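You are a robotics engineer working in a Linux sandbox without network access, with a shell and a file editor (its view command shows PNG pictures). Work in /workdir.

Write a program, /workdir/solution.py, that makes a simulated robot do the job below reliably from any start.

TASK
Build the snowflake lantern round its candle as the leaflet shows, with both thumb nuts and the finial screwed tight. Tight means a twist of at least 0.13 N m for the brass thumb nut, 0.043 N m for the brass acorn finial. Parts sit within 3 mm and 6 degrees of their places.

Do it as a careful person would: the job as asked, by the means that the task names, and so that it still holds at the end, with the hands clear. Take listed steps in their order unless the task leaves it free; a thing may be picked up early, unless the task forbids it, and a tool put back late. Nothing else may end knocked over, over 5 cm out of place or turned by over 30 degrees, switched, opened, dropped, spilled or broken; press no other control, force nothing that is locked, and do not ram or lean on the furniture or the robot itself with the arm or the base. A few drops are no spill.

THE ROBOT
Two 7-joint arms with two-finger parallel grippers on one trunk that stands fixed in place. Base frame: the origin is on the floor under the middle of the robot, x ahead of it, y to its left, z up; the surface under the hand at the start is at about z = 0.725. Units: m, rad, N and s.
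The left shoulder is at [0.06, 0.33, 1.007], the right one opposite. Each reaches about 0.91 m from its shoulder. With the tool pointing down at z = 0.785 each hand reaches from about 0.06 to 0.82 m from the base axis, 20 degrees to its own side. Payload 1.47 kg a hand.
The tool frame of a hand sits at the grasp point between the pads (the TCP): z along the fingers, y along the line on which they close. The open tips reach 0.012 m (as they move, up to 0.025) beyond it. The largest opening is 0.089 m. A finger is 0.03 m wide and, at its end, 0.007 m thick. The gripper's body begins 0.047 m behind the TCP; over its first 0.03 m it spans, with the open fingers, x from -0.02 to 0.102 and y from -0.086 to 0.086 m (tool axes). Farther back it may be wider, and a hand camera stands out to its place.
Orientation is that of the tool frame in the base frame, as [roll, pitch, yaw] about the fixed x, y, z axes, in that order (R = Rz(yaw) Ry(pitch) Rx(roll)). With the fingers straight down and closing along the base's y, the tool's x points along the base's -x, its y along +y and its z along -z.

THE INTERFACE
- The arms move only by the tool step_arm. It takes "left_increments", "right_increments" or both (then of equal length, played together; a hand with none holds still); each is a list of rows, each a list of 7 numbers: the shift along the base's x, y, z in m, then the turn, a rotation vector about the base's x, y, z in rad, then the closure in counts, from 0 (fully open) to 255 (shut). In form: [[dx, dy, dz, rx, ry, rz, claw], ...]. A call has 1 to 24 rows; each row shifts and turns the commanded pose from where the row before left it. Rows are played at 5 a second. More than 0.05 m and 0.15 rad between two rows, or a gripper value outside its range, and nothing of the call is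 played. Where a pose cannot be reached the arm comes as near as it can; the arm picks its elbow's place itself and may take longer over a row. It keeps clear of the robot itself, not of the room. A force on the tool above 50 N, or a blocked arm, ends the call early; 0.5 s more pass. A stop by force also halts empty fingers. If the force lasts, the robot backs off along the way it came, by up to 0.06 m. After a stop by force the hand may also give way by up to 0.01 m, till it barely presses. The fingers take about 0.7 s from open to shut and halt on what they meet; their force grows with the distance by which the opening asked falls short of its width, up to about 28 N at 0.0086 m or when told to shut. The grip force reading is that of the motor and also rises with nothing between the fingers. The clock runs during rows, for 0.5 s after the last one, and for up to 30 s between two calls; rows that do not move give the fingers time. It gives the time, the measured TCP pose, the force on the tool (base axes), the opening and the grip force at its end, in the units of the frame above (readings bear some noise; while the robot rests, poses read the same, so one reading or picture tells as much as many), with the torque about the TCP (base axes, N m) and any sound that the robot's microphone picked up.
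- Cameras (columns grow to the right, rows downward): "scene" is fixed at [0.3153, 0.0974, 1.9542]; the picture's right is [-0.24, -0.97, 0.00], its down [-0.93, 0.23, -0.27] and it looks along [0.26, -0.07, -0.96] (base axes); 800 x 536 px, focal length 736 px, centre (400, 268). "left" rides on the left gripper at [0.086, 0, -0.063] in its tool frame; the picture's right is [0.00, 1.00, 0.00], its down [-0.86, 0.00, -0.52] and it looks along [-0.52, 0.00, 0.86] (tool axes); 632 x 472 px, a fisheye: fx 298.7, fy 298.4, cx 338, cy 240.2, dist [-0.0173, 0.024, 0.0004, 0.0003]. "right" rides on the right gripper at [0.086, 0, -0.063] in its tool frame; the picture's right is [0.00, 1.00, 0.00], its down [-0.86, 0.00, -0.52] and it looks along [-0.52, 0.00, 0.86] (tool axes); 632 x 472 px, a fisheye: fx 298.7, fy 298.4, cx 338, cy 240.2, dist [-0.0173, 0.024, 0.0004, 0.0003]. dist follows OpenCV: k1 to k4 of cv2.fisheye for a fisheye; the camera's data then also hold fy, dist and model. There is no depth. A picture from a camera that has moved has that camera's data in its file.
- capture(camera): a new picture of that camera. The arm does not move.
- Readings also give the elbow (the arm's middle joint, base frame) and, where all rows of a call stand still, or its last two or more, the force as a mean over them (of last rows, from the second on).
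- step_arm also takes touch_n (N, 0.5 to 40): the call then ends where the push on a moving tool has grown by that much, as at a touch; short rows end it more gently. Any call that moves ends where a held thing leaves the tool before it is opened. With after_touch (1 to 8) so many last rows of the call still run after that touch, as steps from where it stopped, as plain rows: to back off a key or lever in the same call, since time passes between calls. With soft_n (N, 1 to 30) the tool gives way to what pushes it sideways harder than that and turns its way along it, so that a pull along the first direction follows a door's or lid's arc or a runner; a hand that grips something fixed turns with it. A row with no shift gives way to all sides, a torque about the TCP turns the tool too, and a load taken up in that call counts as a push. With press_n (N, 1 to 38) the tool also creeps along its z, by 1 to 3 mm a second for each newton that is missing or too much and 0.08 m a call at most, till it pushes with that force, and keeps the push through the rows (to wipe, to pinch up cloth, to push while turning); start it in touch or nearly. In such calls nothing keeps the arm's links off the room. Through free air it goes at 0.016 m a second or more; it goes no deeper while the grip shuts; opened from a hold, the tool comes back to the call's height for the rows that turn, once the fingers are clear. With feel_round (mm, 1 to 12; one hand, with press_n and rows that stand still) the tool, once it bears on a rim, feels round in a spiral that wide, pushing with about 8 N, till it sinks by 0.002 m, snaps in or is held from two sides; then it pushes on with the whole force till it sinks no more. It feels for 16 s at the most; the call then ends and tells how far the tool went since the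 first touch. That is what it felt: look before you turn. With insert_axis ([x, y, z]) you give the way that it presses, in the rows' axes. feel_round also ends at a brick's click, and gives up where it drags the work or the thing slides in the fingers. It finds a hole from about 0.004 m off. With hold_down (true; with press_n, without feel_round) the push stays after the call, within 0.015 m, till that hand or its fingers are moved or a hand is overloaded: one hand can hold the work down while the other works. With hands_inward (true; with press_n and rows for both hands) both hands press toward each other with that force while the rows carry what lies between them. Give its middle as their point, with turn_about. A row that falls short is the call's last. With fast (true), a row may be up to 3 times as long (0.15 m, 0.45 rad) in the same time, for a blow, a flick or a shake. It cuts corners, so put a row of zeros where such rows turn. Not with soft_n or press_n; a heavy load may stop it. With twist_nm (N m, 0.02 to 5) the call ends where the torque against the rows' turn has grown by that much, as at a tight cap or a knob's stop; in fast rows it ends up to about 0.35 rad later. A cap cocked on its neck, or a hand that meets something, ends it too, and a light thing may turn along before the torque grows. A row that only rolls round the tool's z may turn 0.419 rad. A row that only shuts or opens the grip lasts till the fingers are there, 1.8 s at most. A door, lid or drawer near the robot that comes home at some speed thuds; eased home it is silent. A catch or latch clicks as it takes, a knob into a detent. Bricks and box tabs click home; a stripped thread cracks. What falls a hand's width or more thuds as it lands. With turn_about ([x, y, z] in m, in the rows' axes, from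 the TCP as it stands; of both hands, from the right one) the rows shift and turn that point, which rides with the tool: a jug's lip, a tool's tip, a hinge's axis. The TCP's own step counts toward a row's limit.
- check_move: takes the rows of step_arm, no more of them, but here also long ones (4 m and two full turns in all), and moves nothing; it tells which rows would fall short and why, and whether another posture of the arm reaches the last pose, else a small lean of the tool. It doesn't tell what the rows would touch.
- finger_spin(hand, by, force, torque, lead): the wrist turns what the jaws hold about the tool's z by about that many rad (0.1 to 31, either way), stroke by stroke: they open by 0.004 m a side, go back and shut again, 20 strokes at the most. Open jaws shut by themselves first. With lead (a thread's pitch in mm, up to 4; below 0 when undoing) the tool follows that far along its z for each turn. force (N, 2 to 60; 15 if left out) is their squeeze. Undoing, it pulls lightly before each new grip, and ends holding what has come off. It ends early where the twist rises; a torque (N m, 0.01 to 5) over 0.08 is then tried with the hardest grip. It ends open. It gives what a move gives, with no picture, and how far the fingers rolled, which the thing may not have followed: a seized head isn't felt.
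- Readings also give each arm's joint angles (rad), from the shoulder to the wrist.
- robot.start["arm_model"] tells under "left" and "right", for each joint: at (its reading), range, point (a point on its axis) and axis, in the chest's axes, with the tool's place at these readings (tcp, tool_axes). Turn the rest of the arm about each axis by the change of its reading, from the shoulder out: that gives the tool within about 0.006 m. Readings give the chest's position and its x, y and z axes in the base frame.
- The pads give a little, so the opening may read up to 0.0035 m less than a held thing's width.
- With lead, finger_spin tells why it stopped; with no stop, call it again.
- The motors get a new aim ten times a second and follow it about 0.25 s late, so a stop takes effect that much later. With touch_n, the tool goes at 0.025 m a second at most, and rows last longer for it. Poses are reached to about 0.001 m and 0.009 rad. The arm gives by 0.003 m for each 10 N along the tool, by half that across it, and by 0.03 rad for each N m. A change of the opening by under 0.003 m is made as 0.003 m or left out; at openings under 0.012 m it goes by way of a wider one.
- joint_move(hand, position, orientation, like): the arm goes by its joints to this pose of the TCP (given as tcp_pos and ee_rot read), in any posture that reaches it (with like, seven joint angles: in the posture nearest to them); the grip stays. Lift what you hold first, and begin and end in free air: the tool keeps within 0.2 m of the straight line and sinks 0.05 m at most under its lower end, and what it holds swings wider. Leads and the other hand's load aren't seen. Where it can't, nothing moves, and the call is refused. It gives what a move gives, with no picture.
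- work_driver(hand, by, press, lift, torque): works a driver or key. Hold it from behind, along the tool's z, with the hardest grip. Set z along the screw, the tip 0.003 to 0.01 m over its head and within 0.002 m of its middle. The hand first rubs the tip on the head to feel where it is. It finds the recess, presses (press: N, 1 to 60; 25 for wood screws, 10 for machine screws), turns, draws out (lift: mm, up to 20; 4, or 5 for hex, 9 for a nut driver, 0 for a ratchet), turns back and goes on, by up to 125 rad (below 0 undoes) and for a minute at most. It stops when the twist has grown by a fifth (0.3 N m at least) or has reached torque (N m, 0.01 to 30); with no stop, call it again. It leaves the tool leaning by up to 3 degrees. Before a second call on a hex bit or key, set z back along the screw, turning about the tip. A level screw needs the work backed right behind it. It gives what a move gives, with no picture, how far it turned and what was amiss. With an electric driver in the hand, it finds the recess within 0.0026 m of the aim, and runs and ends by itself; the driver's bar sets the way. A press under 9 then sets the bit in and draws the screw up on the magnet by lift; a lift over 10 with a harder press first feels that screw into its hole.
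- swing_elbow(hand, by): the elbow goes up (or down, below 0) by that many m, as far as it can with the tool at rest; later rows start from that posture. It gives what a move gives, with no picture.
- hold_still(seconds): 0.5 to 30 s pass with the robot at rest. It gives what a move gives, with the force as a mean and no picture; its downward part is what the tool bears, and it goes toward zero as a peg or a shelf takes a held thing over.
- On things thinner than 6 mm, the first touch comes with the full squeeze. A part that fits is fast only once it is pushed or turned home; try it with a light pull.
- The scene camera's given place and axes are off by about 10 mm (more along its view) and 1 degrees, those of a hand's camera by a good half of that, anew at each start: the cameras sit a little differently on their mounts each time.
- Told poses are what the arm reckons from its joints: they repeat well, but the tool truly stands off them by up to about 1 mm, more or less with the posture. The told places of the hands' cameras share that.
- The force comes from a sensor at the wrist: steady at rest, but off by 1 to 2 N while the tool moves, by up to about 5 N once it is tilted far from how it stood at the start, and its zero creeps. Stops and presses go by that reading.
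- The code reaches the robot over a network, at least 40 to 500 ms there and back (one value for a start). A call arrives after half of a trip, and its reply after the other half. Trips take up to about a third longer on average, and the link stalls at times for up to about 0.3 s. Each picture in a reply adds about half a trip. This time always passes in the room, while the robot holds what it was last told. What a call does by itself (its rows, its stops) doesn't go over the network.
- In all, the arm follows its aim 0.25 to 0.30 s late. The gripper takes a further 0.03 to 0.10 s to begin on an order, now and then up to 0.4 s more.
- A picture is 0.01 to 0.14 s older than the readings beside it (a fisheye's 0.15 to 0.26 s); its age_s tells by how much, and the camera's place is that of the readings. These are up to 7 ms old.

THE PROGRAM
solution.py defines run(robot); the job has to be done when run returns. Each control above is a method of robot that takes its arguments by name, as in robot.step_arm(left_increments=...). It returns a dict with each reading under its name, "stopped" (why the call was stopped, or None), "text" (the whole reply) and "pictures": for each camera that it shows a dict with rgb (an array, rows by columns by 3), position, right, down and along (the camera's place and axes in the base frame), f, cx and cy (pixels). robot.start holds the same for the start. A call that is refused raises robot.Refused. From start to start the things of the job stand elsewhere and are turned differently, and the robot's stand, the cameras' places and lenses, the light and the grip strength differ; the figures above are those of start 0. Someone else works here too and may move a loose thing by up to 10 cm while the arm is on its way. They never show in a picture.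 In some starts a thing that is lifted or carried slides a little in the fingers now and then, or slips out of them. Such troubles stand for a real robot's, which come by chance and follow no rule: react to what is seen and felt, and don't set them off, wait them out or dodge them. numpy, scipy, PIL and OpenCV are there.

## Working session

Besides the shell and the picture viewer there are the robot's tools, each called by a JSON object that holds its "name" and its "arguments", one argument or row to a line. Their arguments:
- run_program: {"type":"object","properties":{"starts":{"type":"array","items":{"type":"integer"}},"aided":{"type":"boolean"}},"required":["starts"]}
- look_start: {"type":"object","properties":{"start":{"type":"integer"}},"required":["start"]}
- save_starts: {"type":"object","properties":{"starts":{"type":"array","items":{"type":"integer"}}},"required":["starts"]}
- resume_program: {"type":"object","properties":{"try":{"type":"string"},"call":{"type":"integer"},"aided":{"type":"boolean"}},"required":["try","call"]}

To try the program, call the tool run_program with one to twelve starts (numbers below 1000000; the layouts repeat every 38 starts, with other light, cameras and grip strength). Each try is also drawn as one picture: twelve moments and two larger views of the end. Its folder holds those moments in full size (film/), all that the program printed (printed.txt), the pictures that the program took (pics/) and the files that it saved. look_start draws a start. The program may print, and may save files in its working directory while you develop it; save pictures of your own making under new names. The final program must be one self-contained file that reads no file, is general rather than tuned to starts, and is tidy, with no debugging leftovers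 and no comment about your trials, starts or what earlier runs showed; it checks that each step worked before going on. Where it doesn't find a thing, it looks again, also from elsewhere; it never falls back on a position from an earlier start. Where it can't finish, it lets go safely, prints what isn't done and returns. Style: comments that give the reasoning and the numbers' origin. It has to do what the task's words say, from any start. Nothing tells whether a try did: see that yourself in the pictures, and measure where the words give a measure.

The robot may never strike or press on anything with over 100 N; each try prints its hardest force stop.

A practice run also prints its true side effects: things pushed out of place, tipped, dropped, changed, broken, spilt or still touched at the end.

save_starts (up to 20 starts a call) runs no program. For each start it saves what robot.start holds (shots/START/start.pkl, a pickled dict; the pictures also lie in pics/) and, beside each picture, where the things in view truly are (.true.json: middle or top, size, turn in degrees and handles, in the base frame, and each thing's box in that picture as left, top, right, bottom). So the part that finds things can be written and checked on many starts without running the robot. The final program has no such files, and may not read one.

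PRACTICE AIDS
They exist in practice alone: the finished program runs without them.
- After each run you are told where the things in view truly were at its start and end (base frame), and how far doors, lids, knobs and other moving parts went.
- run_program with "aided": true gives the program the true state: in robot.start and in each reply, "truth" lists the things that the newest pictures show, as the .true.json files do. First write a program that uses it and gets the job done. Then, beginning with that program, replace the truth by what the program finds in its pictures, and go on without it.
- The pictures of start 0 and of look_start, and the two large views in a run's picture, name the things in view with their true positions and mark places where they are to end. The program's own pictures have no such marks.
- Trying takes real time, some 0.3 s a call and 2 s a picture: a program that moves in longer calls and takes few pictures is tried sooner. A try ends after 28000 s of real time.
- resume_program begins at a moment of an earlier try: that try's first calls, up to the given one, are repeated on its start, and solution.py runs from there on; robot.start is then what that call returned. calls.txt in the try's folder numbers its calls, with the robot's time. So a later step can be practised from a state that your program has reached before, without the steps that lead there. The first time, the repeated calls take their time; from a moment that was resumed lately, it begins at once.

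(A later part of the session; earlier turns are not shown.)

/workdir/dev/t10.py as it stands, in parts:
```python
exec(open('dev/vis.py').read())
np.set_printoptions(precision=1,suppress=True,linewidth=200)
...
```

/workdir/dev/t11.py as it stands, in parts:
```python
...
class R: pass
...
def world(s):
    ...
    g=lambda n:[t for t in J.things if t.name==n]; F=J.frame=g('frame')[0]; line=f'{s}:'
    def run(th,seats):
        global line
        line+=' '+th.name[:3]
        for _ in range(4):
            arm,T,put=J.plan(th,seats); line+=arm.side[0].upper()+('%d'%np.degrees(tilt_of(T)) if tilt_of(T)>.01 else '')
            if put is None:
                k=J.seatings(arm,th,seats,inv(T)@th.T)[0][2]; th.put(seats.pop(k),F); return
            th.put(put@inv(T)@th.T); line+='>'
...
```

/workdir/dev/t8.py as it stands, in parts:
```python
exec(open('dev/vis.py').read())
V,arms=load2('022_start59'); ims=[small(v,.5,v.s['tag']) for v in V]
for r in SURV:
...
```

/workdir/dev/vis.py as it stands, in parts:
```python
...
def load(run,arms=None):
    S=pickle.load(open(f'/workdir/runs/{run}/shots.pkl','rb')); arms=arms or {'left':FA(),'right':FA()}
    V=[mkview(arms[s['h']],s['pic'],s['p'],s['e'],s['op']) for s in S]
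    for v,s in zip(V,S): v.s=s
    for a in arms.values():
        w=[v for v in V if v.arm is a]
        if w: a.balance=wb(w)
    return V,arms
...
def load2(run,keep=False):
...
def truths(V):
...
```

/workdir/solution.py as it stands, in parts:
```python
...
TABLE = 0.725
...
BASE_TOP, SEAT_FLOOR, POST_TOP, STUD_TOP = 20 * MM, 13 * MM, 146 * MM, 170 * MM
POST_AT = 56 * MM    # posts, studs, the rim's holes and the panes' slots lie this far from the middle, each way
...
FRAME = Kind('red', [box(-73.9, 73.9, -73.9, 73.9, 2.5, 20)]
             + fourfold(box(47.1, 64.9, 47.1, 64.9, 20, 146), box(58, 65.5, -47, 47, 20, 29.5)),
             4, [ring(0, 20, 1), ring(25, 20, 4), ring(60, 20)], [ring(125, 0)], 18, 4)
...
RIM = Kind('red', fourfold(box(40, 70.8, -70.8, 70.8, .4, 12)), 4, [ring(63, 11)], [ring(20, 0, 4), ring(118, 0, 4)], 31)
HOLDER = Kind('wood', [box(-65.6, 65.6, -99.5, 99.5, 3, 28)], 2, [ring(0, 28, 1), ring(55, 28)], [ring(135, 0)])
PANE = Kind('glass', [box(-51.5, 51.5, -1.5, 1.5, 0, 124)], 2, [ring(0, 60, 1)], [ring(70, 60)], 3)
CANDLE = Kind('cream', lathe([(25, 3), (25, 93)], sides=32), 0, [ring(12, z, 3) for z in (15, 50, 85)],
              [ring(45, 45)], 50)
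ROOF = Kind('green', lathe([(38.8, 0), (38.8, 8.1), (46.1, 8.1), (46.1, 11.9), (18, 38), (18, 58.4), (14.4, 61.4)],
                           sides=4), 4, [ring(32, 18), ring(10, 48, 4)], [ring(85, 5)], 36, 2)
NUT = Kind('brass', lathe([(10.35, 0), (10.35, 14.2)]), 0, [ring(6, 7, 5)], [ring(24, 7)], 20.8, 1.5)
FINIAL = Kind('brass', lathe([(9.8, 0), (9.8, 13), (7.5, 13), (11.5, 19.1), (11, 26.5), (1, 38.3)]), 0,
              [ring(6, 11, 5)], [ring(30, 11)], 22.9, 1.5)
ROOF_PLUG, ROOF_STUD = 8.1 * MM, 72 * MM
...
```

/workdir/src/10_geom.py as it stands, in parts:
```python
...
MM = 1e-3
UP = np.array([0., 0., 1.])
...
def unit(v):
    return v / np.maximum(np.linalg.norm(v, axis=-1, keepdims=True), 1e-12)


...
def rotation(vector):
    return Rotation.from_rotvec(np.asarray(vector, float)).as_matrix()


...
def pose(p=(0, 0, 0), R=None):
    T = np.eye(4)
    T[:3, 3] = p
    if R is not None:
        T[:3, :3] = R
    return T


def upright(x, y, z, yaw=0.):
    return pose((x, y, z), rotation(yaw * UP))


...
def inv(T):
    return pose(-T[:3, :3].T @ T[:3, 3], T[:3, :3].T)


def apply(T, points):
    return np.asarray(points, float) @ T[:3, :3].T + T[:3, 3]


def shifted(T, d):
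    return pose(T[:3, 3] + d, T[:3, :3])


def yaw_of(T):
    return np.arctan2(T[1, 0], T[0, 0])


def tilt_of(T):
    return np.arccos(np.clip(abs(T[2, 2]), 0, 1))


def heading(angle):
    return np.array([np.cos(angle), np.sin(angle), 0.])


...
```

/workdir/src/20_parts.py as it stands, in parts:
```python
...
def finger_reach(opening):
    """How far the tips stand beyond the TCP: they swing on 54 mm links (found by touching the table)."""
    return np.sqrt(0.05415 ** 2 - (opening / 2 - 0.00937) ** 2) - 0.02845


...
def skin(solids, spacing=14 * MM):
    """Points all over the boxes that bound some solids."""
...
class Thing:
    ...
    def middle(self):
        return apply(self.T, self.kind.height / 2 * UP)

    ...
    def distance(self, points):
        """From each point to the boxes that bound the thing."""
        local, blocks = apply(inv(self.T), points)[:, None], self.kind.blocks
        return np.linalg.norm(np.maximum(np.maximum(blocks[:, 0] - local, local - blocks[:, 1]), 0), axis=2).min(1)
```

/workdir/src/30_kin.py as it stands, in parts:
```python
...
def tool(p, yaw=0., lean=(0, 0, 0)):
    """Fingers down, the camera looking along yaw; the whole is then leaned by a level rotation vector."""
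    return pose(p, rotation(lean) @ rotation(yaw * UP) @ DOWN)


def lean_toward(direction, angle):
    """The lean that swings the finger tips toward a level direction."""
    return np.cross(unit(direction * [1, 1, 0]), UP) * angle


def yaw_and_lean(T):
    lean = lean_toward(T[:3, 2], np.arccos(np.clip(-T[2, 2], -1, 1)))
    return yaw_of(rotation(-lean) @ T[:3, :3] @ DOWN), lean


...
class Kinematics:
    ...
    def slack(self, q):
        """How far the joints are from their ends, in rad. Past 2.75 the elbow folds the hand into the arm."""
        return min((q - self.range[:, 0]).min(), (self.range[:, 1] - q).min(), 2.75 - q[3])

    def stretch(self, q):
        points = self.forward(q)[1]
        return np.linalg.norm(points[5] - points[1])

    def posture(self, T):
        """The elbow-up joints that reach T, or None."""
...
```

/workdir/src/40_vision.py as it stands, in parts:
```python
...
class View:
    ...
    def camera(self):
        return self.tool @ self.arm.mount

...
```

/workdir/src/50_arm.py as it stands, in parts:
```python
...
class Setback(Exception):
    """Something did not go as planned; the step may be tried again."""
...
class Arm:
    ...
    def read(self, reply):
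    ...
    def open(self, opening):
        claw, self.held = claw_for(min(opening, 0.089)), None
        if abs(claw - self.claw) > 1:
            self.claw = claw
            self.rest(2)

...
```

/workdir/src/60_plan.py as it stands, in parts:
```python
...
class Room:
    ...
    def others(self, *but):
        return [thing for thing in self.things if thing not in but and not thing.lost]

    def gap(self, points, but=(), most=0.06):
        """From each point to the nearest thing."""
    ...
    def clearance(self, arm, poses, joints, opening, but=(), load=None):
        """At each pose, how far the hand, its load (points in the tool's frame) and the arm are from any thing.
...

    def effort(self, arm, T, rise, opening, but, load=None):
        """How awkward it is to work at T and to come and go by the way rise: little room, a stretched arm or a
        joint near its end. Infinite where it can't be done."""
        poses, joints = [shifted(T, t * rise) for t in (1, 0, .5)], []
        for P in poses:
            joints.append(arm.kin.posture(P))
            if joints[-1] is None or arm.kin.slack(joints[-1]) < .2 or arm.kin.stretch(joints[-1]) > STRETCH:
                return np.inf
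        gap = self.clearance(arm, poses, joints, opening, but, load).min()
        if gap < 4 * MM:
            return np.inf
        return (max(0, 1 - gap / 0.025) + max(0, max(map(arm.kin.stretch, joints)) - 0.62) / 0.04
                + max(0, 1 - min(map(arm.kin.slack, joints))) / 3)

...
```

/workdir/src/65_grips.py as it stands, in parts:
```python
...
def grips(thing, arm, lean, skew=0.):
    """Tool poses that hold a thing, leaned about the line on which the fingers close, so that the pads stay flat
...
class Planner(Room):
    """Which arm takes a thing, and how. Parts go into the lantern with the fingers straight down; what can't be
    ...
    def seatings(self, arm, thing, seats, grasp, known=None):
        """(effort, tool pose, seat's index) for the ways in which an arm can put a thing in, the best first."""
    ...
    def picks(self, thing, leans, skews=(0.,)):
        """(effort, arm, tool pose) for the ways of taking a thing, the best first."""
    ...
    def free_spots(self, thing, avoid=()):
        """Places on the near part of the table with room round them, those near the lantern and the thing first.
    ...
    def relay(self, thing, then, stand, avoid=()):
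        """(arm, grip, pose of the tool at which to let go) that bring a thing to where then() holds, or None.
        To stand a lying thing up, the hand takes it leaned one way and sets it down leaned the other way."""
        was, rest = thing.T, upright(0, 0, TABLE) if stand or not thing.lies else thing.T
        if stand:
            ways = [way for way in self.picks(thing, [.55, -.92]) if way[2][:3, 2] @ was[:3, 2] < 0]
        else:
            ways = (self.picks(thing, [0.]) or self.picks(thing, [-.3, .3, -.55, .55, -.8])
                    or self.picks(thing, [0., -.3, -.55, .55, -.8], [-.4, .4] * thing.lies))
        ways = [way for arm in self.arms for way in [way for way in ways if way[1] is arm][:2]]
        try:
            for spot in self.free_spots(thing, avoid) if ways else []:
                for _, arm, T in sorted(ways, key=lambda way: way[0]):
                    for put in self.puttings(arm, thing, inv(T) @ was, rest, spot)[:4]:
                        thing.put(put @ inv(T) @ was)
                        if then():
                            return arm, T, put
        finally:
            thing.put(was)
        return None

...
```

```bash
cd /workdir && sed -i 's/\[-.4, .4\] \* thing.lies))/[-.4, .4] if thing.lies else []))/' src/65_grips.py && cat > /tmp/a.py <<'E'
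__name__='x'
exec(open('dev/t11.py').read())
for s in range(38):
    r=R(); r.start=pickle.load(open(f'shots/{s}/start.pkl','rb')); J=Planner(r); J.things=world(s); a=J.arms[0]
    p=max([t for t in J.things if t.name=='pane'],key=lambda t:np.linalg.norm(t.middle-a.kin.shoulder)); out=[]
    for arm in J.arms:
      for lean in (0,.2,.4,.6):
        b=9
        for l in (lean,-lean):
          for T in grips(p,arm,l):
            q=arm.kin.posture(shifted(T,.035*UP))
            if q is not None and arm.kin.slack(q)>.2: b=min(b,arm.kin.stretch(q))
        out.append(round(b,3))
    if out[0]>.63: print(s,np.linalg.norm((p.middle-a.kin.shoulder)[:2]).round(3),np.array(out),a.kin.range[3], a.kin.stretch(np.array([0,0,0,.47,0,0,0])))
E
python /tmp/a.py; export OMP_NUM_THREADS=1; (timeout 550 python dev/t11.py 0 2 & timeout 550 python dev/t11.py 1 2; wait) | sort -n
```

```text
2 0.741 [9.    9.    0.64  0.627 9.    9.    9.    0.644] [-0.05236  3.15905] 0.6485182498001169
5 0.694 [0.631 0.61  0.592 0.58  9.    9.    9.    9.   ] [-0.05236  3.15905] 0.6484363462045298
30 0.715 [9.    0.638 0.628 0.622 9.    0.639 0.611 0.589] [-0.05236  3.15905] 0.6484831780571284
31 0.702 [0.638 0.63  0.625 0.622 9.    9.    9.    0.632] [-0.05236  3.15905] 0.648464058843771
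35 0.721 [9 9 9 9 9 9 9 9] [-0.05236  3.15905] 0.6484078333622055
36 0.695 [0.632 0.605 0.582 0.565 9.    9.    9.    0.644] [-0.05236  3.15905] 0.6484457179703026
0: l dragl[-8.  0.] canR panL panL panL panL rimR nutR nutR rooL finR17>L31>R 3s
1:  canR panR panR panR panR rimR nutR nut FAIL no way to bring the nut to its place 2s
2: PANE-FAR l dragl[-12.   7.] -finial canR panL panL panL pan! rimR nutR nutR rooL finR31>R 3s
3: l canR panL panL panL panL rimR nutL nutL rooL finL>L31>R 2s
4: l dragl[-1.  2.] canR>L panL panL panL panL rimR nutL nutR>L rooL finL31>L 4s
5: l canR panL panL panL panL rimR nutL nutL rooL17>R finL31>L 2s
6: l canR panL panL panL panL rimR nutL nutR rooL17>R finL31>R 1s
7: l dragl[-6.  0.] -nut canL panL panL panL panL rimR nutR nutR17>L rooL finL>L31>L 7s
8: l dragl[-1.  2.] canL panL panL panL panL rimR nutL nutR>L rooL fin FAIL no way to bring the finial to its place 3s
9: l dragl[-6.  2.] canR17>L panL panL panL panL rimR nutR nutL17>R rooL finL>L31>R 4s
10: l dragl[0. 6.] canR panR panL panL panL rimR nutR nutR rooL17>L finL31>R 2s
11: l canL panL panL panL panL rimR nutR nutR17>R rooL finL31>R 2s
12: l dragl[-9.  5.] canL panL panL panL panL rimR nutR nutR31>R rooL finR31>R 3s
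13: l canR panL panL panL panL rimR nutR nutR45>R rooL31>R finL52>R 2s
14: l canL17>R panL panL panL panL rimR nutL nutR rooL17>R finL>L31>R 3s
15: l dragl[-12.   3.] canL17>L panL panL panL panL rimR nutR nutR rooL31>R finR52>R 3s
16: l dragl[-7.  4.] canR17>L panL panL panL panL rimR nutL nutR rooL finR31>R31>R 3s
17: l canR panL panL panL panL rimR nutR nutL rooL finL>L31>R 2s
18: l dragl[-7.  4.] -candle canL panL panL panL panL rimR nutR nutR rooL17>R finL52>R 5s
19: l dragl[-6.  2.] canR17>R panL panL panL panL rimR nutL17>R nutL rooL finL31>R 4s
20: l canR panR panR panL panL rimR nutL nutL rooL finL31>R 1s
21:  canR panR panR panR panR rimR nutL nutR roo FAIL no way to bring the roof to its place 3s
22: l dragl[-4.  0.] canR panR panR panL panL rimR nutL17>L nutR rooL finR31>R 4s
23: l dragl[0. 2.] canL panR panL panL panL rimR nutR nutL17>L rooL17>L finL31>L 4s
24: l dragl[-14.   0.] -finial canR panR panL panL panL rimR nutR nutR rooL finR31>R 3s
25: l canR panL panL panL panL rimR nutR nutL17>R rooL finL31>R 2s
26: l canR panL panL panL panL rimR nutR nutR rooL finL52>R 1s
27: l canR panL panL panL panL rimR nutL nutR rooL finL52>R 1s
28: l dragl[-3.  3.] canL panL panL panL panL rimR nutR nutR17>R rooL17>L finL>L31>L 4s
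29: l dragr[-26.   0.] -candle canL panL panL panL panL rimR nutR nutR rooL31>R finL31>R 3s
30: PANE-FAR  canR panL panR panL pan! rimR nutR nutR roo FAIL no way to bring the roof to its place 3s
31: PANE-FAR l dragl[-2.  3.] canR panL panL panL pan! rimR nutR nutR rooL finL52>R 2s
32: l canR panL panL panL panL rimR nutL nutR rooL finL>L31>R 2s
33: l dragl[1. 2.] canR panR panR panL panL rimR nutR17>R nutR rooL finL52>R 4s
34: l dragr[-20.   0.] -nut canR17>L panR panL panL panL rimR nutR nutR rooL finL17>R31>R 4s
35: PANE-FAR l dragl[-1.  2.] canR panL panL panL pan! rimR nutR nutR rooL17>R finL31>R 2s
36: l dragl[-7. 12.] canR panL panL panL panL rimR nutR nutR rooL finR31>R 2s
37: l canR panL panL panL panL rimR nutL nutL rooL finR31>R 1s
```

```bash
cd /workdir && cat > /tmp/a.py <<'E'
__name__='x'
exec(open('dev/t11.py').read())
def mk(s):
    r=R(); r.start=pickle.load(open(f'shots/{s}/start.pkl','rb')); J=Planner(r); J.things=world(s); J.frame=[t for t in J.things if t.name=='frame'][0]; return J,lambda n:[t for t in J.things if t.name==n]
J,g=mk(1); F=J.frame
for k in (1,-1):
    seat=F.T@pose((k*POST_AT,k*POST_AT,.158)); n=g('nut')[0]
    print(seat[:3,3],[[round(w[0],2) for w in J.seatings(a,n,[seat],inv(next(grips(n,a,0.)))@n.T)] for a in J.arms])
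J,g=mk(21); F=J.frame; n=g('roof')[0]; seats=[F.T@pose((0,0,.15))]
print([[round(w[0],2) for w in J.seatings(a,n,seats,inv(next(grips(n,a,0.)))@n.T)] for a in J.arms]); print([(round(w[0],2),w[1].side) for w in J.picks(n,[0.])]); print(np.array(J.free_spots(n)).round(2)[:,:2].tolist())
J,g=mk(8); n=g('finial')[0]; print(g('leaflet')[0].T[:3,3]); print([(round(w[0],2),w[1].side,np.degrees(tilt_of(w[2])).round()) for w in J.picks(n,[0,-.3,-.55,.55,-.8,-.92],[0,.4,-.4,.6,-.6])])
E
python /tmp/a.py
```

```text
[ 0.62692026 -0.09001151  0.883     ] [[], [0.0, 0.0, 0.0, 0.0, 0.0, 0.0, np.float64(0.22), np.float64(0.24)]]
[0.51107974 0.01801151 0.883     ] [[np.float64(0.02), np.float64(0.02), np.float64(0.02), np.float64(0.02), np.float64(0.02), np.float64(0.05), np.float64(0.15)], [0.0, 0.0, 0.0, 0.0, 0.0, np.float64(0.05), np.float64(0.16)]]
[[], [np.float64(0.05), np.float64(0.05), np.float64(0.05)]]
[(0.0, 'left'), (0.0, 'left'), (np.float64(0.02), 'left'), (np.float64(0.18), 'left')]
[[0.65, 0.28], [0.59, 0.32], [0.65, 0.36], [0.51, 0.34], [0.59, 0.24], [0.59, 0.4], [0.65, 0.2], [0.43, 0.34], [0.37, -0.08], [0.65, 0.44], [0.47, 0.4], [0.37, 0.3]]
[0.88  0.05  0.725]
[(np.float64(2.68), 'left', np.float64(32.0)), (np.float64(2.68), 'left', np.float64(32.0)), (np.float64(2.78), 'left', np.float64(46.0)), (np.float64(2.87), 'left', np.float64(53.0))]
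```

```bash
cd /workdir && cat > src/65_grips.py <<'E'
# ---------------------------------------------------------------- choosing grips

ORDER = (CANDLE, PANE, RIM, NUT, ROOF, FINIAL)   # as on the leaflet
HOVER = 0.045   # the hand stands this far back from a grip while it looks


def backed(T, distance):
    return T @ pose((0, 0, -distance))


def opening_for(kind):
    """Room to spare on either side; more for the candle, and for a pane, which leans in its slot."""
    return kind.width + (0.026 if kind in (CANDLE, PANE) else 0.018)


def way_out(thing, T):
    """The shift by which the hand comes to a grip and leaves it. A pane has to go along its own plane."""
    return 0.038 * unit(UP - T[2, 1] * T[:3, 1]) if thing.kind is PANE else -HOVER * T[:3, 2]


def grips(thing, arm, lean=0., roll=0.):
    """Tool poses that hold a thing. lean turns them about the line on which the fingers close, so the pads stay
    flat on it; above 0 it lowers the camera. roll turns them across that, as a lying thing or a loose pane allows."""
    kind, own, depth = thing.kind, yaw_of(thing.T), thing.kind.depth
    quarters = np.arange(4) * np.pi / 2
    if thing.lies:
        depth = min(depth, 5 * MM) if kind.colour == 'brass' else depth
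        places = [(np.zeros(3), np.arctan2(thing.T[1, 2], thing.T[0, 2]) + flip) for flip in (0, np.pi)]
    elif kind is FRAME:
        places = [(POST_AT * 2 ** .5 * heading(a + np.pi / 4), own + b) for a in quarters for b in quarters]
    elif kind is RIM:
        places = [(55.4 * MM * heading(a), own + a + b) for a in quarters for b in (np.pi / 2, -np.pi / 2)]
    elif kind.turns:
        places = [(np.zeros(3), own + a) for a in np.arange(kind.turns) * 2 * np.pi / kind.turns]
    else:
        out = thing.middle - arm.kin.shoulder
        places = [(np.zeros(3), np.arctan2(out[1], out[0]) + a) for a in np.arange(12) * np.pi / 6]
    reach, half = finger_reach(kind.width), opening_for(kind) / 2 + 7.3 * MM
    floor = thing.T[2, 3] + 39.5 * MM if kind is ROOF else TABLE + 1.5 * MM   # the roof's slope begins at 38 mm
    for point, yaw in places:
        held = apply(thing.T, point + kind.held_at * UP)
        pivot = apply(thing.T, 11 * MM * UP) if kind is PANE else held   # a pane tips about its slot
        T = backed(tool(held - pivot, yaw, lean_toward(heading(yaw), lean)), reach - depth)
        T = pose(pivot, rotation(roll * heading(yaw))) @ T
        # Where a finger's corner would be too low, the thing is taken nearer to that corner.
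        short = floor - apply(T, [(x, y, reach) for x in (-0.016, 0.016) for y in (-half, half)])[:, 2].min()
        if short > 0 and lean:
            aside = min(8 * MM, short / abs(np.sin(lean)))
            T, short = T @ pose((-np.sign(lean) * aside, 0, 0)), short - aside * abs(np.sin(lean))
        if short < depth - 2.5 * MM or not thing.lies:
            yield shifted(T, max(0, short) * UP)


def gripped(thing, T):
    """A thing's pose in the frame of the tool that has closed on it at T: the pads centre it and turn it square."""
    kind, grasp = thing.kind, inv(T) @ thing.T
    point = kind.held_at * UP
    if kind in (RIM, FRAME):   # held by the bar or post next to the TCP
        tcp = inv(grasp)[:3, 3]
        point = point + np.round(tcp / POST_AT).clip(-1, 1) * [1, 1, 0] * (55.4 * MM if kind is RIM else POST_AT)
    across = grasp[1, :3]   # the closing line in the thing's own frame
    square = np.round(across) if kind.turns else unit(across * [1, 1, 0])
    held = apply(grasp, point) * [1, 0, 1]
    R = grasp[:3, :3] @ rotation(np.cross(square, across))
    return pose(held - R @ point, R)


def tool_poses(kind, seat, grasp):
    """The tool's poses that bring a thing, held by grasp, to a seat: one for each way round that it fits."""
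    if kind.turns:
        ways, first = 2 if kind is RIM else kind.turns, 0
    else:   # the hand with the candle only passes between the posts when it is square to them
        ways, first = 4 if kind is CANDLE else 8, yaw_of(seat) - yaw_and_lean(seat @ inv(grasp))[0]
    return [seat @ upright(0, 0, 0, first + 2 * np.pi * k / ways) @ inv(grasp) for k in range(ways)]


def by_effort(ways):
    return sorted((way for way in ways if way[0] < np.inf), key=lambda way: way[0])


class Planner(Room):
    """Which arm takes a thing, and how. Parts go into the lantern with the fingers straight down; what can't be
    taken so, because it lies or is far off, is first put down at a better spot."""

    frame = None
    reserve = 0.   # of the arm's length, kept back while the job is only thought through

    def built(self, kind=None):
        return [thing for thing in self.things if thing.base is self.frame and kind in (None, thing.kind)]

    def next_part(self):
        """Of like parts the farthest goes first, since it has the least choice of seats."""
        for kind in ORDER:
            loose = [thing for thing in self.things if thing.kind is kind and thing.base is not self.frame]
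            if loose:
                return max(loose, key=lambda thing: thing.middle[0])
        return None

    def seats(self, kind):
        """The empty places for a kind of part, in the frame's own frame."""
        rim_top = POST_TOP + RIM.height
        places = {CANDLE: [pose(SEAT_FLOOR * UP)], RIM: [pose(POST_TOP * UP)],
                  PANE: [upright(0, 0, 0, k * np.pi / 2) @ pose((0, POST_AT, BASE_TOP)) for k in range(4)],
                  NUT: [pose((k * POST_AT, k * POST_AT, rim_top)) for k in (1, -1)],
                  ROOF: [pose((rim_top - ROOF_PLUG) * UP)], FINIAL: [pose((rim_top - ROOF_PLUG + ROOF.height) * UP)]}
        return [seat for seat in places[kind]
                if all(np.linalg.norm((thing.local - seat)[:2, 3]) > 0.02 for thing in self.built(kind))]

    def headroom(self, kind, seat):
        """From a seat up to where the part's foot is 12 mm over the studs."""
        return 12 * MM + (ROOF_STUD - ROOF.height if kind is FINIAL else STUD_TOP + 2 * MM - seat[2, 3])

    def seatings(self, arm, thing, grasp, known=None):
        """(effort, tool pose, seat) for the ways in which an arm can put a thing in, the best first."""
        known, ways, kind = {} if known is None else known, [], thing.kind
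        but = [thing, *self.built(), *[self.frame] * (kind is NUT)]   # the fingers come near these by design
        for seat in self.seats(kind):
            for T in tool_poses(kind, self.frame.T @ seat, grasp):
                key = (arm.side, *np.round(T[:3].ravel(), 3))
                if key not in known:
                    known[key] = self.effort(arm, T, self.headroom(kind, seat) * UP, kind.width, but, self.reserve)
                ways.append((known[key], T, seat))
        return by_effort(ways)

    def picks(self, thing, leans=(0.,), rolls=(0.,)):
        """(effort, arm, tool pose) for the ways of taking a thing, the best first."""
        return by_effort((self.effort(arm, T, way_out(thing, T), opening_for(thing.kind), [thing])
                          + abs(lean) + 4 * abs(roll), arm, T)
                         for arm in self.arms for lean in leans for roll in rolls for T in grips(thing, arm, lean, roll))

    def direct(self, thing):
        """The best (arm, tool pose) to take a thing and put it straight in, or None. A pane can't be stood anywhere
        else; where it is far off it is tipped by the 3 degrees that its slot allows, or taken with a lean."""
        known = {}
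        tries = [((0.,), (0.,))] + [((0., -.2, .2, -.4, .4), (0., -.055, .055))] * (thing.kind is PANE)
        for leans, rolls in [] if thing.lies else tries:
            ways = [(effort + more, arm, T) for effort, arm, T in self.picks(thing, leans, rolls)
                    for more, _, _ in self.seatings(arm, thing, gripped(thing, T), known)[:1]]
            if ways:
                return by_effort(ways)[0][1:]
        return None

    def free_spots(self, thing, avoid=()):
        """Places on the near part of the table with room round them; first those near the thing and in the reach of
        both arms. avoid holds further points to keep off."""
        spots = np.array([(x, y, TABLE) for x in np.arange(0.3 + thing.kind.radius, 0.66, 0.02)
                          for y in np.arange(-0.5, 0.51, 0.02)])
        room = self.gap(spots, [thing], 0.3)
        if len(avoid):
            room = np.minimum(room, np.linalg.norm(spots[:, None, :2] - avoid[:, :2], axis=2).min(1))
        room -= thing.kind.height / 2 if thing.lies else thing.kind.radius
        cost = (np.linalg.norm(spots[:, :2] - [0.42, 0], axis=1) + .6 * np.linalg.norm(spots - thing.middle, axis=1)
                - 3 * np.minimum(room, 0.12))
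        chosen = []
        for k in np.argsort(cost):
            if room[k] > 0.04 and all(np.linalg.norm(spots[k] - spot) > 0.07 for spot in chosen):
                chosen.append(spots[k])
        return chosen[:25]

    def puttings(self, arm, thing, grasp, rest, spot):
        """Tool poses that set a held thing down at a spot, resting as it does in the pose rest; the best first."""
        rest = shifted(rest, -apply(rest, thing.kind.height / 2 * UP) * [1, 1, 0] - TABLE * UP)
        poses = [upright(*spot, yaw) @ rest @ inv(grasp) for yaw in np.arange(12) * np.pi / 6]
        return [T for _, T in by_effort(
            (self.effort(arm, shifted(T, 1 * MM * UP), -HOVER * T[:3, 2], opening_for(thing.kind), [thing]), T)
            for T in poses)]

    def relay(self, thing, then, stand=False, avoid=()):
        """(arm, grip, pose of the tool at which to let go) that bring a thing to where then() holds, or None.
        To stand a lying thing up, the hand takes it leaned one way and sets it down leaned the other way."""
        was, rest = thing.T, upright(0, 0, TABLE) if stand or not thing.lies else thing.T
        if stand:
            ways = [way for way in self.picks(thing, [.55, -.92]) if way[2][:3, 2] @ was[:3, 2] < 0]
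        else:
            ways = (self.picks(thing) or self.picks(thing, [-.3, .3, -.55, .55, -.8])
                    or self.picks(thing, [0., -.3, -.55, .55, -.8], [-.22, .22] if thing.lies else []))
        ways = by_effort(way for arm in self.arms for way in [way for way in ways if way[1] is arm][:2])
        try:
            for spot in self.free_spots(thing, avoid) if ways else []:
                for _, arm, T in ways:
                    for put in self.puttings(arm, thing, inv(T) @ was, rest, spot)[:4]:
                        thing.put(put @ inv(T) @ was)
                        if then():
                            return arm, T, put
        finally:
            thing.put(was)
        return None

    def plan(self, thing):
        """(arm, grip, where to put the thing down or None if it goes straight to its seat)."""
        def direct():
            return self.direct(thing)

        def stood():
            return self.relay(thing, direct, stand=True)

        way = direct()
        if way:
            return *way, None
        if thing.kind is not PANE:
            way = thing.lies and stood() or self.relay(thing, stood if thing.lies else direct)
        if not way:
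            raise Setback(f'no way to bring the {thing.name} to its place')
        return way

    def rehearse(self, shift=np.zeros(3), blockers=(), swept=()):
        """Think the whole job through, with the blockers put aside and the frame shifted. True if it can be done."""
        saved, self.reserve = [(thing, thing.T, thing.base) for thing in self.things], 6 * MM
        try:
            for thing in blockers:
                way = self.relay(thing, lambda: True, avoid=swept)
                if not way:
                    return False
                thing.put(way[2] @ inv(way[1]) @ thing.T)
            self.frame.put(shifted(self.frame.T, shift))
            while thing := self.next_part():
                arm, grip, put = self.plan(thing)
                if put is None:
                    thing.put(self.frame.T @ self.seatings(arm, thing, gripped(thing, grip))[0][2], self.frame)
                else:
                    thing.put(put @ inv(grip) @ thing.T)
            return True
        except Setback:
            return False
        finally:
            self.reserve = 0.
            for thing, T, base in sorted(saved, key=lambda entry: entry[2] is not None):
                thing.put(T, base)

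    def plan_drag(self):
        """A short drag of the frame to where the job can be done, as (arm, grip, shift, small parts in its way,
        points of the ground that it sweeps). Within 0.58 m of a shoulder an arm serves all four sides."""
        frame, ways = self.frame, []
        panes = np.mean([thing.middle for thing in self.things if thing.kind is PANE], axis=0)
        shoulder = min((arm.kin.shoulder for arm in self.arms), key=lambda p: np.linalg.norm(p - panes))
        foot = apply(frame.T, FRAME.skin[FRAME.skin[:, 2] < 0.01])
        for shift in [length * heading(k * np.pi / 12) for length in np.arange(0.03, 0.34, 0.02) for k in range(24)]:
            goal, length = frame.T[:3, 3] + shift, np.linalg.norm(shift)
            if goal[0] > 0.38 and np.linalg.norm((goal - shoulder)[:2]) < 0.58:
                swept = np.concatenate([foot + t * shift for t in np.linspace(0, 1, 2 + int(length / 0.03))])
                blockers = [thing for thing in self.others(frame, *self.built())
                            if thing.distance(swept).min() < min(0.02, thing.distance(foot).min() - 2 * MM)]
                if not any(thing.kind in (HOLDER, PANE, LEAFLET) for thing in blockers):
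                    room = self.gap(foot + shift, [frame, *self.built(), *blockers]).min()
                    ways.append((length + 0.1 * len(blockers) - room, shift, blockers, swept))
        picks = self.picks(frame)
        for _, shift, blockers, swept in by_effort(ways)[:40]:
            for _, arm, T in picks:
                if all(self.effort(arm, shifted(T, t * shift), HOVER * UP, opening_for(FRAME), [frame, *blockers]) < np.inf
                       for t in (1, .5)):
                    if self.rehearse(shift, blockers, swept):
                        return arm, T, shift, blockers, swept
                    break
        return None
E
python - <<'E'
s=open('/workdir/src/60_plan.py').read()
s=s.replace("def effort(self, arm, T, rise, opening, but, load=None):","def effort(self, arm, T, rise, opening, but, reserve=0.):")
s=s.replace("arm.kin.stretch(joints[-1]) > STRETCH:","arm.kin.stretch(joints[-1]) > STRETCH - reserve:")
s=s.replace("gap = self.clearance(arm, poses, joints, opening, but, load).min()","gap = self.clearance(arm, poses, joints, opening, but).min()")
open('/workdir/src/60_plan.py','w').write(s)
s=open('/workdir/dev/t11.py').read()
a=s.index('    def run(th,seats)')
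s=s[:a]+'''    try:
        if not J.rehearse():
            w=J.plan_drag()
            if w:
                arm,T,shift,bl,swept=w; line+=f' drag{arm.side[0]}{(shift[:2]*100).round()}'
                for b in bl:
                    w=J.relay(b,lambda:True,False,swept); b.put(w[2]@inv(w[1])@b.T); line+=f' -{b.name}'
                F.put(shifted(F.T,shift))
            else: line+=' NODRAG'
        last=None
        while th:=J.next_part():
            if th is not last: line+=' '+th.name[:3]
            last=th; arm,T,put=J.plan(th); line+=arm.side[0].upper()+('%d'%np.degrees(tilt_of(T)) if tilt_of(T)>.01 else '')+('r' if abs(T[2,1])>.01 else '')
            if put is None: th.put(F.T@J.seatings(arm,th,gripped(th,T))[0][2],F)
            else: th.put(put@inv(T)@th.T); line+='>'
    except Setback as e: line+=' FAIL '+str(e)
    print(line,'%.0fs'%(time.time()-t0),flush=True)
'''
open('/workdir/dev/t11.py','w').write(s)
E
export OMP_NUM_THREADS=1; (timeout 550 python dev/t11.py 0 2 & timeout 550 python dev/t11.py 1 2; wait) | sort -n
```

```text
0: canR panL panL panL11 panR23r rimR nutR nutR rooL finL31>L 4s
1: dragl[-9. -2.] canR panR panR panR panR rimR nutR nutR rooL finL>L31>L 5s
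2: NODRAG canR pan FAIL no way to bring the pane to its place 6s
3: canR panL panL panL panL rimR nutL nutL rooL finL>L31>L 5s
4: canR>L panL panL panL panL11 rimR nutR> nutL nutL rooL finL31>L 5s
5: canR panL panL panL panL rimR nutL nutL rooL17>R finL31>R 4s
6: canR panL panL panL panL rimR nutR nutL rooL17>R finL31>R 3s
7: canL panL panL panL panR22 rimR nutR17> nutR nutR rooL finL>L31>L 8s
8: canL panL panL panL panL11 rimR nutR nutL rooL finL12r>L31>L 4s
9: canR17>R panL panL panL11r panR11 rimR nutL17> nutR nutR rooL finL>L31>R 7s
10: canR panL panL panR panR rimR nutR nutR rooL17>R finL31>R 3s
11: canL panL panL panL panL rimR nutR17>R nutR rooL finL31>R 4s
12: canR panL panL11 panR11 panR rimR nutR31> nutR nutL rooL>R finR31>R 5s
13: dragl[-5. -1.] canR panL panL panL panL rimR nutR17> nutR nutR rooL31>R finL52>R 46s
14: canL17>R panL panL panL panL rimR nutR nutL rooL17>R finL>L31>R 5s
15: canL17>R panL panR panR panR rimR nutR nutR rooL31>R finR52>R 4s
16: dragl[-13.   0.] -nut canR17>L panL panL panL panL rimR nutR nutR rooL finR31>R31>R 16s
17: canR panL panL panL panL rimR nutL nutR rooL finL>L31>R 4s
18: dragl[-9.  2.] -candle canL panL panL panL panL rimR nutR nutR rooL17>R finL52>R 23s
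19: canL17>R panL panL panL11r panR11 rimR nutL nutL17>R rooL finL31>R 20s
20: canR panL panL panR panR rimR nutL nutL rooL finL31>R 3s
21: NODRAG canR panR panR panR panR rimR nutR nutL>R rooL>R fin FAIL no way to bring the finial to its place 16s
22: dragl[-9. -2.] -nut canR panL panL panL panR rimR nutR nutR rooL finR31>R 4s
23: canL panL panL panL panL11 rimR nutR nutL rooL17>L finL31>L 4s
24: dragl[-17.   0.] -finial canR panL panL panL panL rimR nutR nutR rooL finR31>R 4s
25: canR panL panL panL panL rimR nutL17> nutR nutR rooL finL31>R 5s
26: canR panL panL panL panL rimR nutR nutR rooL finL52>R 2s
27: canR panL panL panL panL rimR nutR nutL rooL finL52>R 2s
28: canL panL panL panL panR11 rimR nutR31> nutR nutR rooL17>R finL>L31>R 6s
29: dragr[-29.   0.] -candle canL panL panL panL panL rimR nutR nutR rooL31>R finL31>R 33s
30: canR panL3r panL panR panR rimR nutR nutR rooL>R finR>R31>R 7s
31: canR panL panL panL panR rimR nutR17> nutR nutL rooL finL52>R 5s
32: canR panL panL panL panL rimR nutR nutL rooL finL>L31>R 3s
33: canR panL panL panR panR rimR nutR nutR17>L rooL finL52>R 4s
34: dragr[-25.   0.] -nut canR17>R panL panL panL panR rimR nutR nutR rooL finL17>R31>R 19s
35: canR panL3r panL panL panR22 rimR nutR nutR rooL17>R finL31>R 3s
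36: canR panL11 panR3r panR panR rimR nutR nutR rooL>R finR31>R 4s
37: canR panL panL panL panL rimR nutL nutL rooL finR31>R 2s
```

```bash
cd /workdir && cat > /tmp/a.py <<'E'
__name__='x'
exec(open('dev/vis.py').read())
V,_=load2('022_start59'); L=[t for n,t in truths(V) if n=='leaflet'][0]; print(L)
exec(open('dev/t11.py').read())
def mk(s):
    r=R(); r.start=pickle.load(open(f'shots/{s}/start.pkl','rb')); J=Planner(r); J.things=world(s); J.frame=[t for t in J.things if t.name=='frame'][0]; return J,lambda n:[t for t in J.things if t.name==n]
J,g=mk(21); n=g('finial')[0]; print(g('leaflet')[0].T[:3,3]); g('leaflet')[0].put(upright(*L['centre'][:2],TABLE,np.radians(L['yaw']+90)))
for roll in (0,.22,.3):
  print(roll,[(round(w[0],2),w[1].side,np.degrees(tilt_of(w[2])).round()) for w in J.picks(n,[0,-.3,-.55,.55,-.8,-.92,-1.05],[roll,-roll])])
J,g=mk(2); n=max(g('pane'),key=lambda t:t.middle[0]); print(g('leaflet')[0].T[:3,3])
for l in (.2,.3,.4,.5,.6,.7):
  for a in J.arms:
    for T in [T for ll in (l,-l) for r in (.055,-.055) for T in grips(n,a,ll,r)]:
        q=[a.kin.posture(shifted(T,t*way_out(n,T))) for t in (0,1)]
        if q[1] is not None and q[0] is not None: print(l,a.side,round(a.kin.stretch(q[1]),3),round(a.kin.slack(q[1]),2),J.clearance(a,[T],q[:1],.029,[n]).round(3))
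E
python /tmp/a.py
```

```text
{'name': 'snowflake lantern leaflet', 'centre': [0.876, -0.166, 0.858], 'size': [0.42, 0.193, 0.265], 'yaw': -87.0, 'tilt': 0, 'foot_top_z': [0.725, 0.99]}
[ 0.87  -0.173  0.725]
0 []
0.22 []
0.3 []
[ 0.89  -0.179  0.725]
0.2 left 0.637 0.83 [0.004]
0.2 left 0.637 0.83 [0.004]
0.3 left 0.628 0.96 [0.002]
0.3 left 0.628 0.96 [0.002]
0.4 left 0.621 1.04 [0.001]
0.4 left 0.621 1.04 [0.001]
0.4 right 0.643 0.72 [0.001]
0.4 right 0.643 0.72 [0.001]
0.5 left 0.615 1.1 [0.001]
0.5 left 0.615 1.1 [0.001]
0.5 right 0.635 0.87 [0.001]
0.5 right 0.635 0.87 [0.001]
0.6 left 0.61 1.15 [0.001]
0.6 left 0.645 0.68 [0.008]
0.6 left 0.645 0.68 [0.008]
0.6 left 0.61 1.15 [0.001]
0.6 right 0.628 0.96 [0.001]
0.6 right 0.628 0.96 [0.001]
0.7 left 0.607 1.18 [0.001]
0.7 left 0.639 0.8 [0.008]
0.7 left 0.639 0.8 [0.008]
0.7 left 0.607 1.18 [0.001]
0.7 right 0.623 1.02 [0.001]
0.7 right 0.623 1.02 [0.001]
```

```bash
cd /workdir && cat > /tmp/a.py <<'E'
__name__='x'
exec(open('dev/t11.py').read())
def mk(s):
    r=R(); r.start=pickle.load(open(f'shots/{s}/start.pkl','rb')); J=Planner(r); J.things=world(s); J.frame=[t for t in J.things if t.name=='frame'][0]; return J,lambda n:[t for t in J.things if t.name==n]
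J,g=mk(21); n=g('finial')[0]; a=J.arms[0]; T0=n.T; c=pose(n.middle*[1,1,0])
for skew in (0,.2,.4):
 n.put(c@upright(0,0,0,skew)@inv(c)@T0)
 for l in (.55,-.8,-.92,-1.05):
  for r in (0,.12,-.12,.22,-.22):
    for T in grips(n,a,l,r):
        if T[0,2]<0: continue
        q=[a.kin.posture(shifted(T,t*way_out(n,T))) for t in (0,1)]
        if q[1] is not None and q[0] is not None: print(skew,l,r,round(a.kin.stretch(q[0]),3),round(a.kin.slack(q[0]),2),q[0].round(1),J.clearance(a,[T],q[:1],.041,[n]).round(3))
E
python /tmp/a.py
```

```text
0 -0.92 -0.12 0.647 0.57 [ 0.1  1.5  0.   0.5  1.1  0.6 -1.6] [0.055]
0.2 -0.8 0 0.647 0.58 [ 0.2  1.5  0.   0.5  0.8  0.6 -1.2] [0.055]
0.2 -0.8 -0.12 0.641 0.68 [ 0.2  1.4  0.   0.7  0.8  0.4 -1.3] [0.05]
0.2 -0.92 0 0.642 0.65 [ 0.2  1.4  0.   0.7  1.2  0.5 -1.5] [0.055]
0.2 -0.92 0.12 0.648 0.56 [ 0.1  1.5  0.   0.5  1.1  0.6 -1.3] [0.055]
0.2 -0.92 -0.12 0.637 0.7 [ 0.2  1.4  0.   0.8  1.2  0.4 -1.6] [0.055]
0.2 -1.05 0 0.639 0.68 [ 0.2  1.4  0.   0.8  1.5  0.5 -1.8] [0.037]
0.4 -0.8 0 0.638 0.69 [ 0.2  1.4  0.   0.8  0.8  0.3 -1. ] [0.048]
0.4 -0.8 0.12 0.643 0.65 [ 0.2  1.4  0.   0.7  0.8  0.5 -1. ] [0.055]
0.4 -0.8 -0.12 0.634 0.72 [ 0.3  1.3  0.   0.8  0.7  0.2 -1. ] [0.042]
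0.4 -0.92 0 0.636 0.71 [ 0.2  1.4  0.   0.8  1.2  0.3 -1.4] [0.052]
0.4 -0.92 0.12 0.638 0.7 [ 0.2  1.4  0.   0.8  1.2  0.4 -1.3] [0.055]
0.4 -0.92 -0.12 0.634 0.72 [ 0.3  1.3  0.   0.8  1.2  0.2 -1.5] [0.046]
0.4 -1.05 0 0.635 0.71 [ 0.2  1.3  0.   0.8  1.7  0.3 -1.9] [0.04]
```

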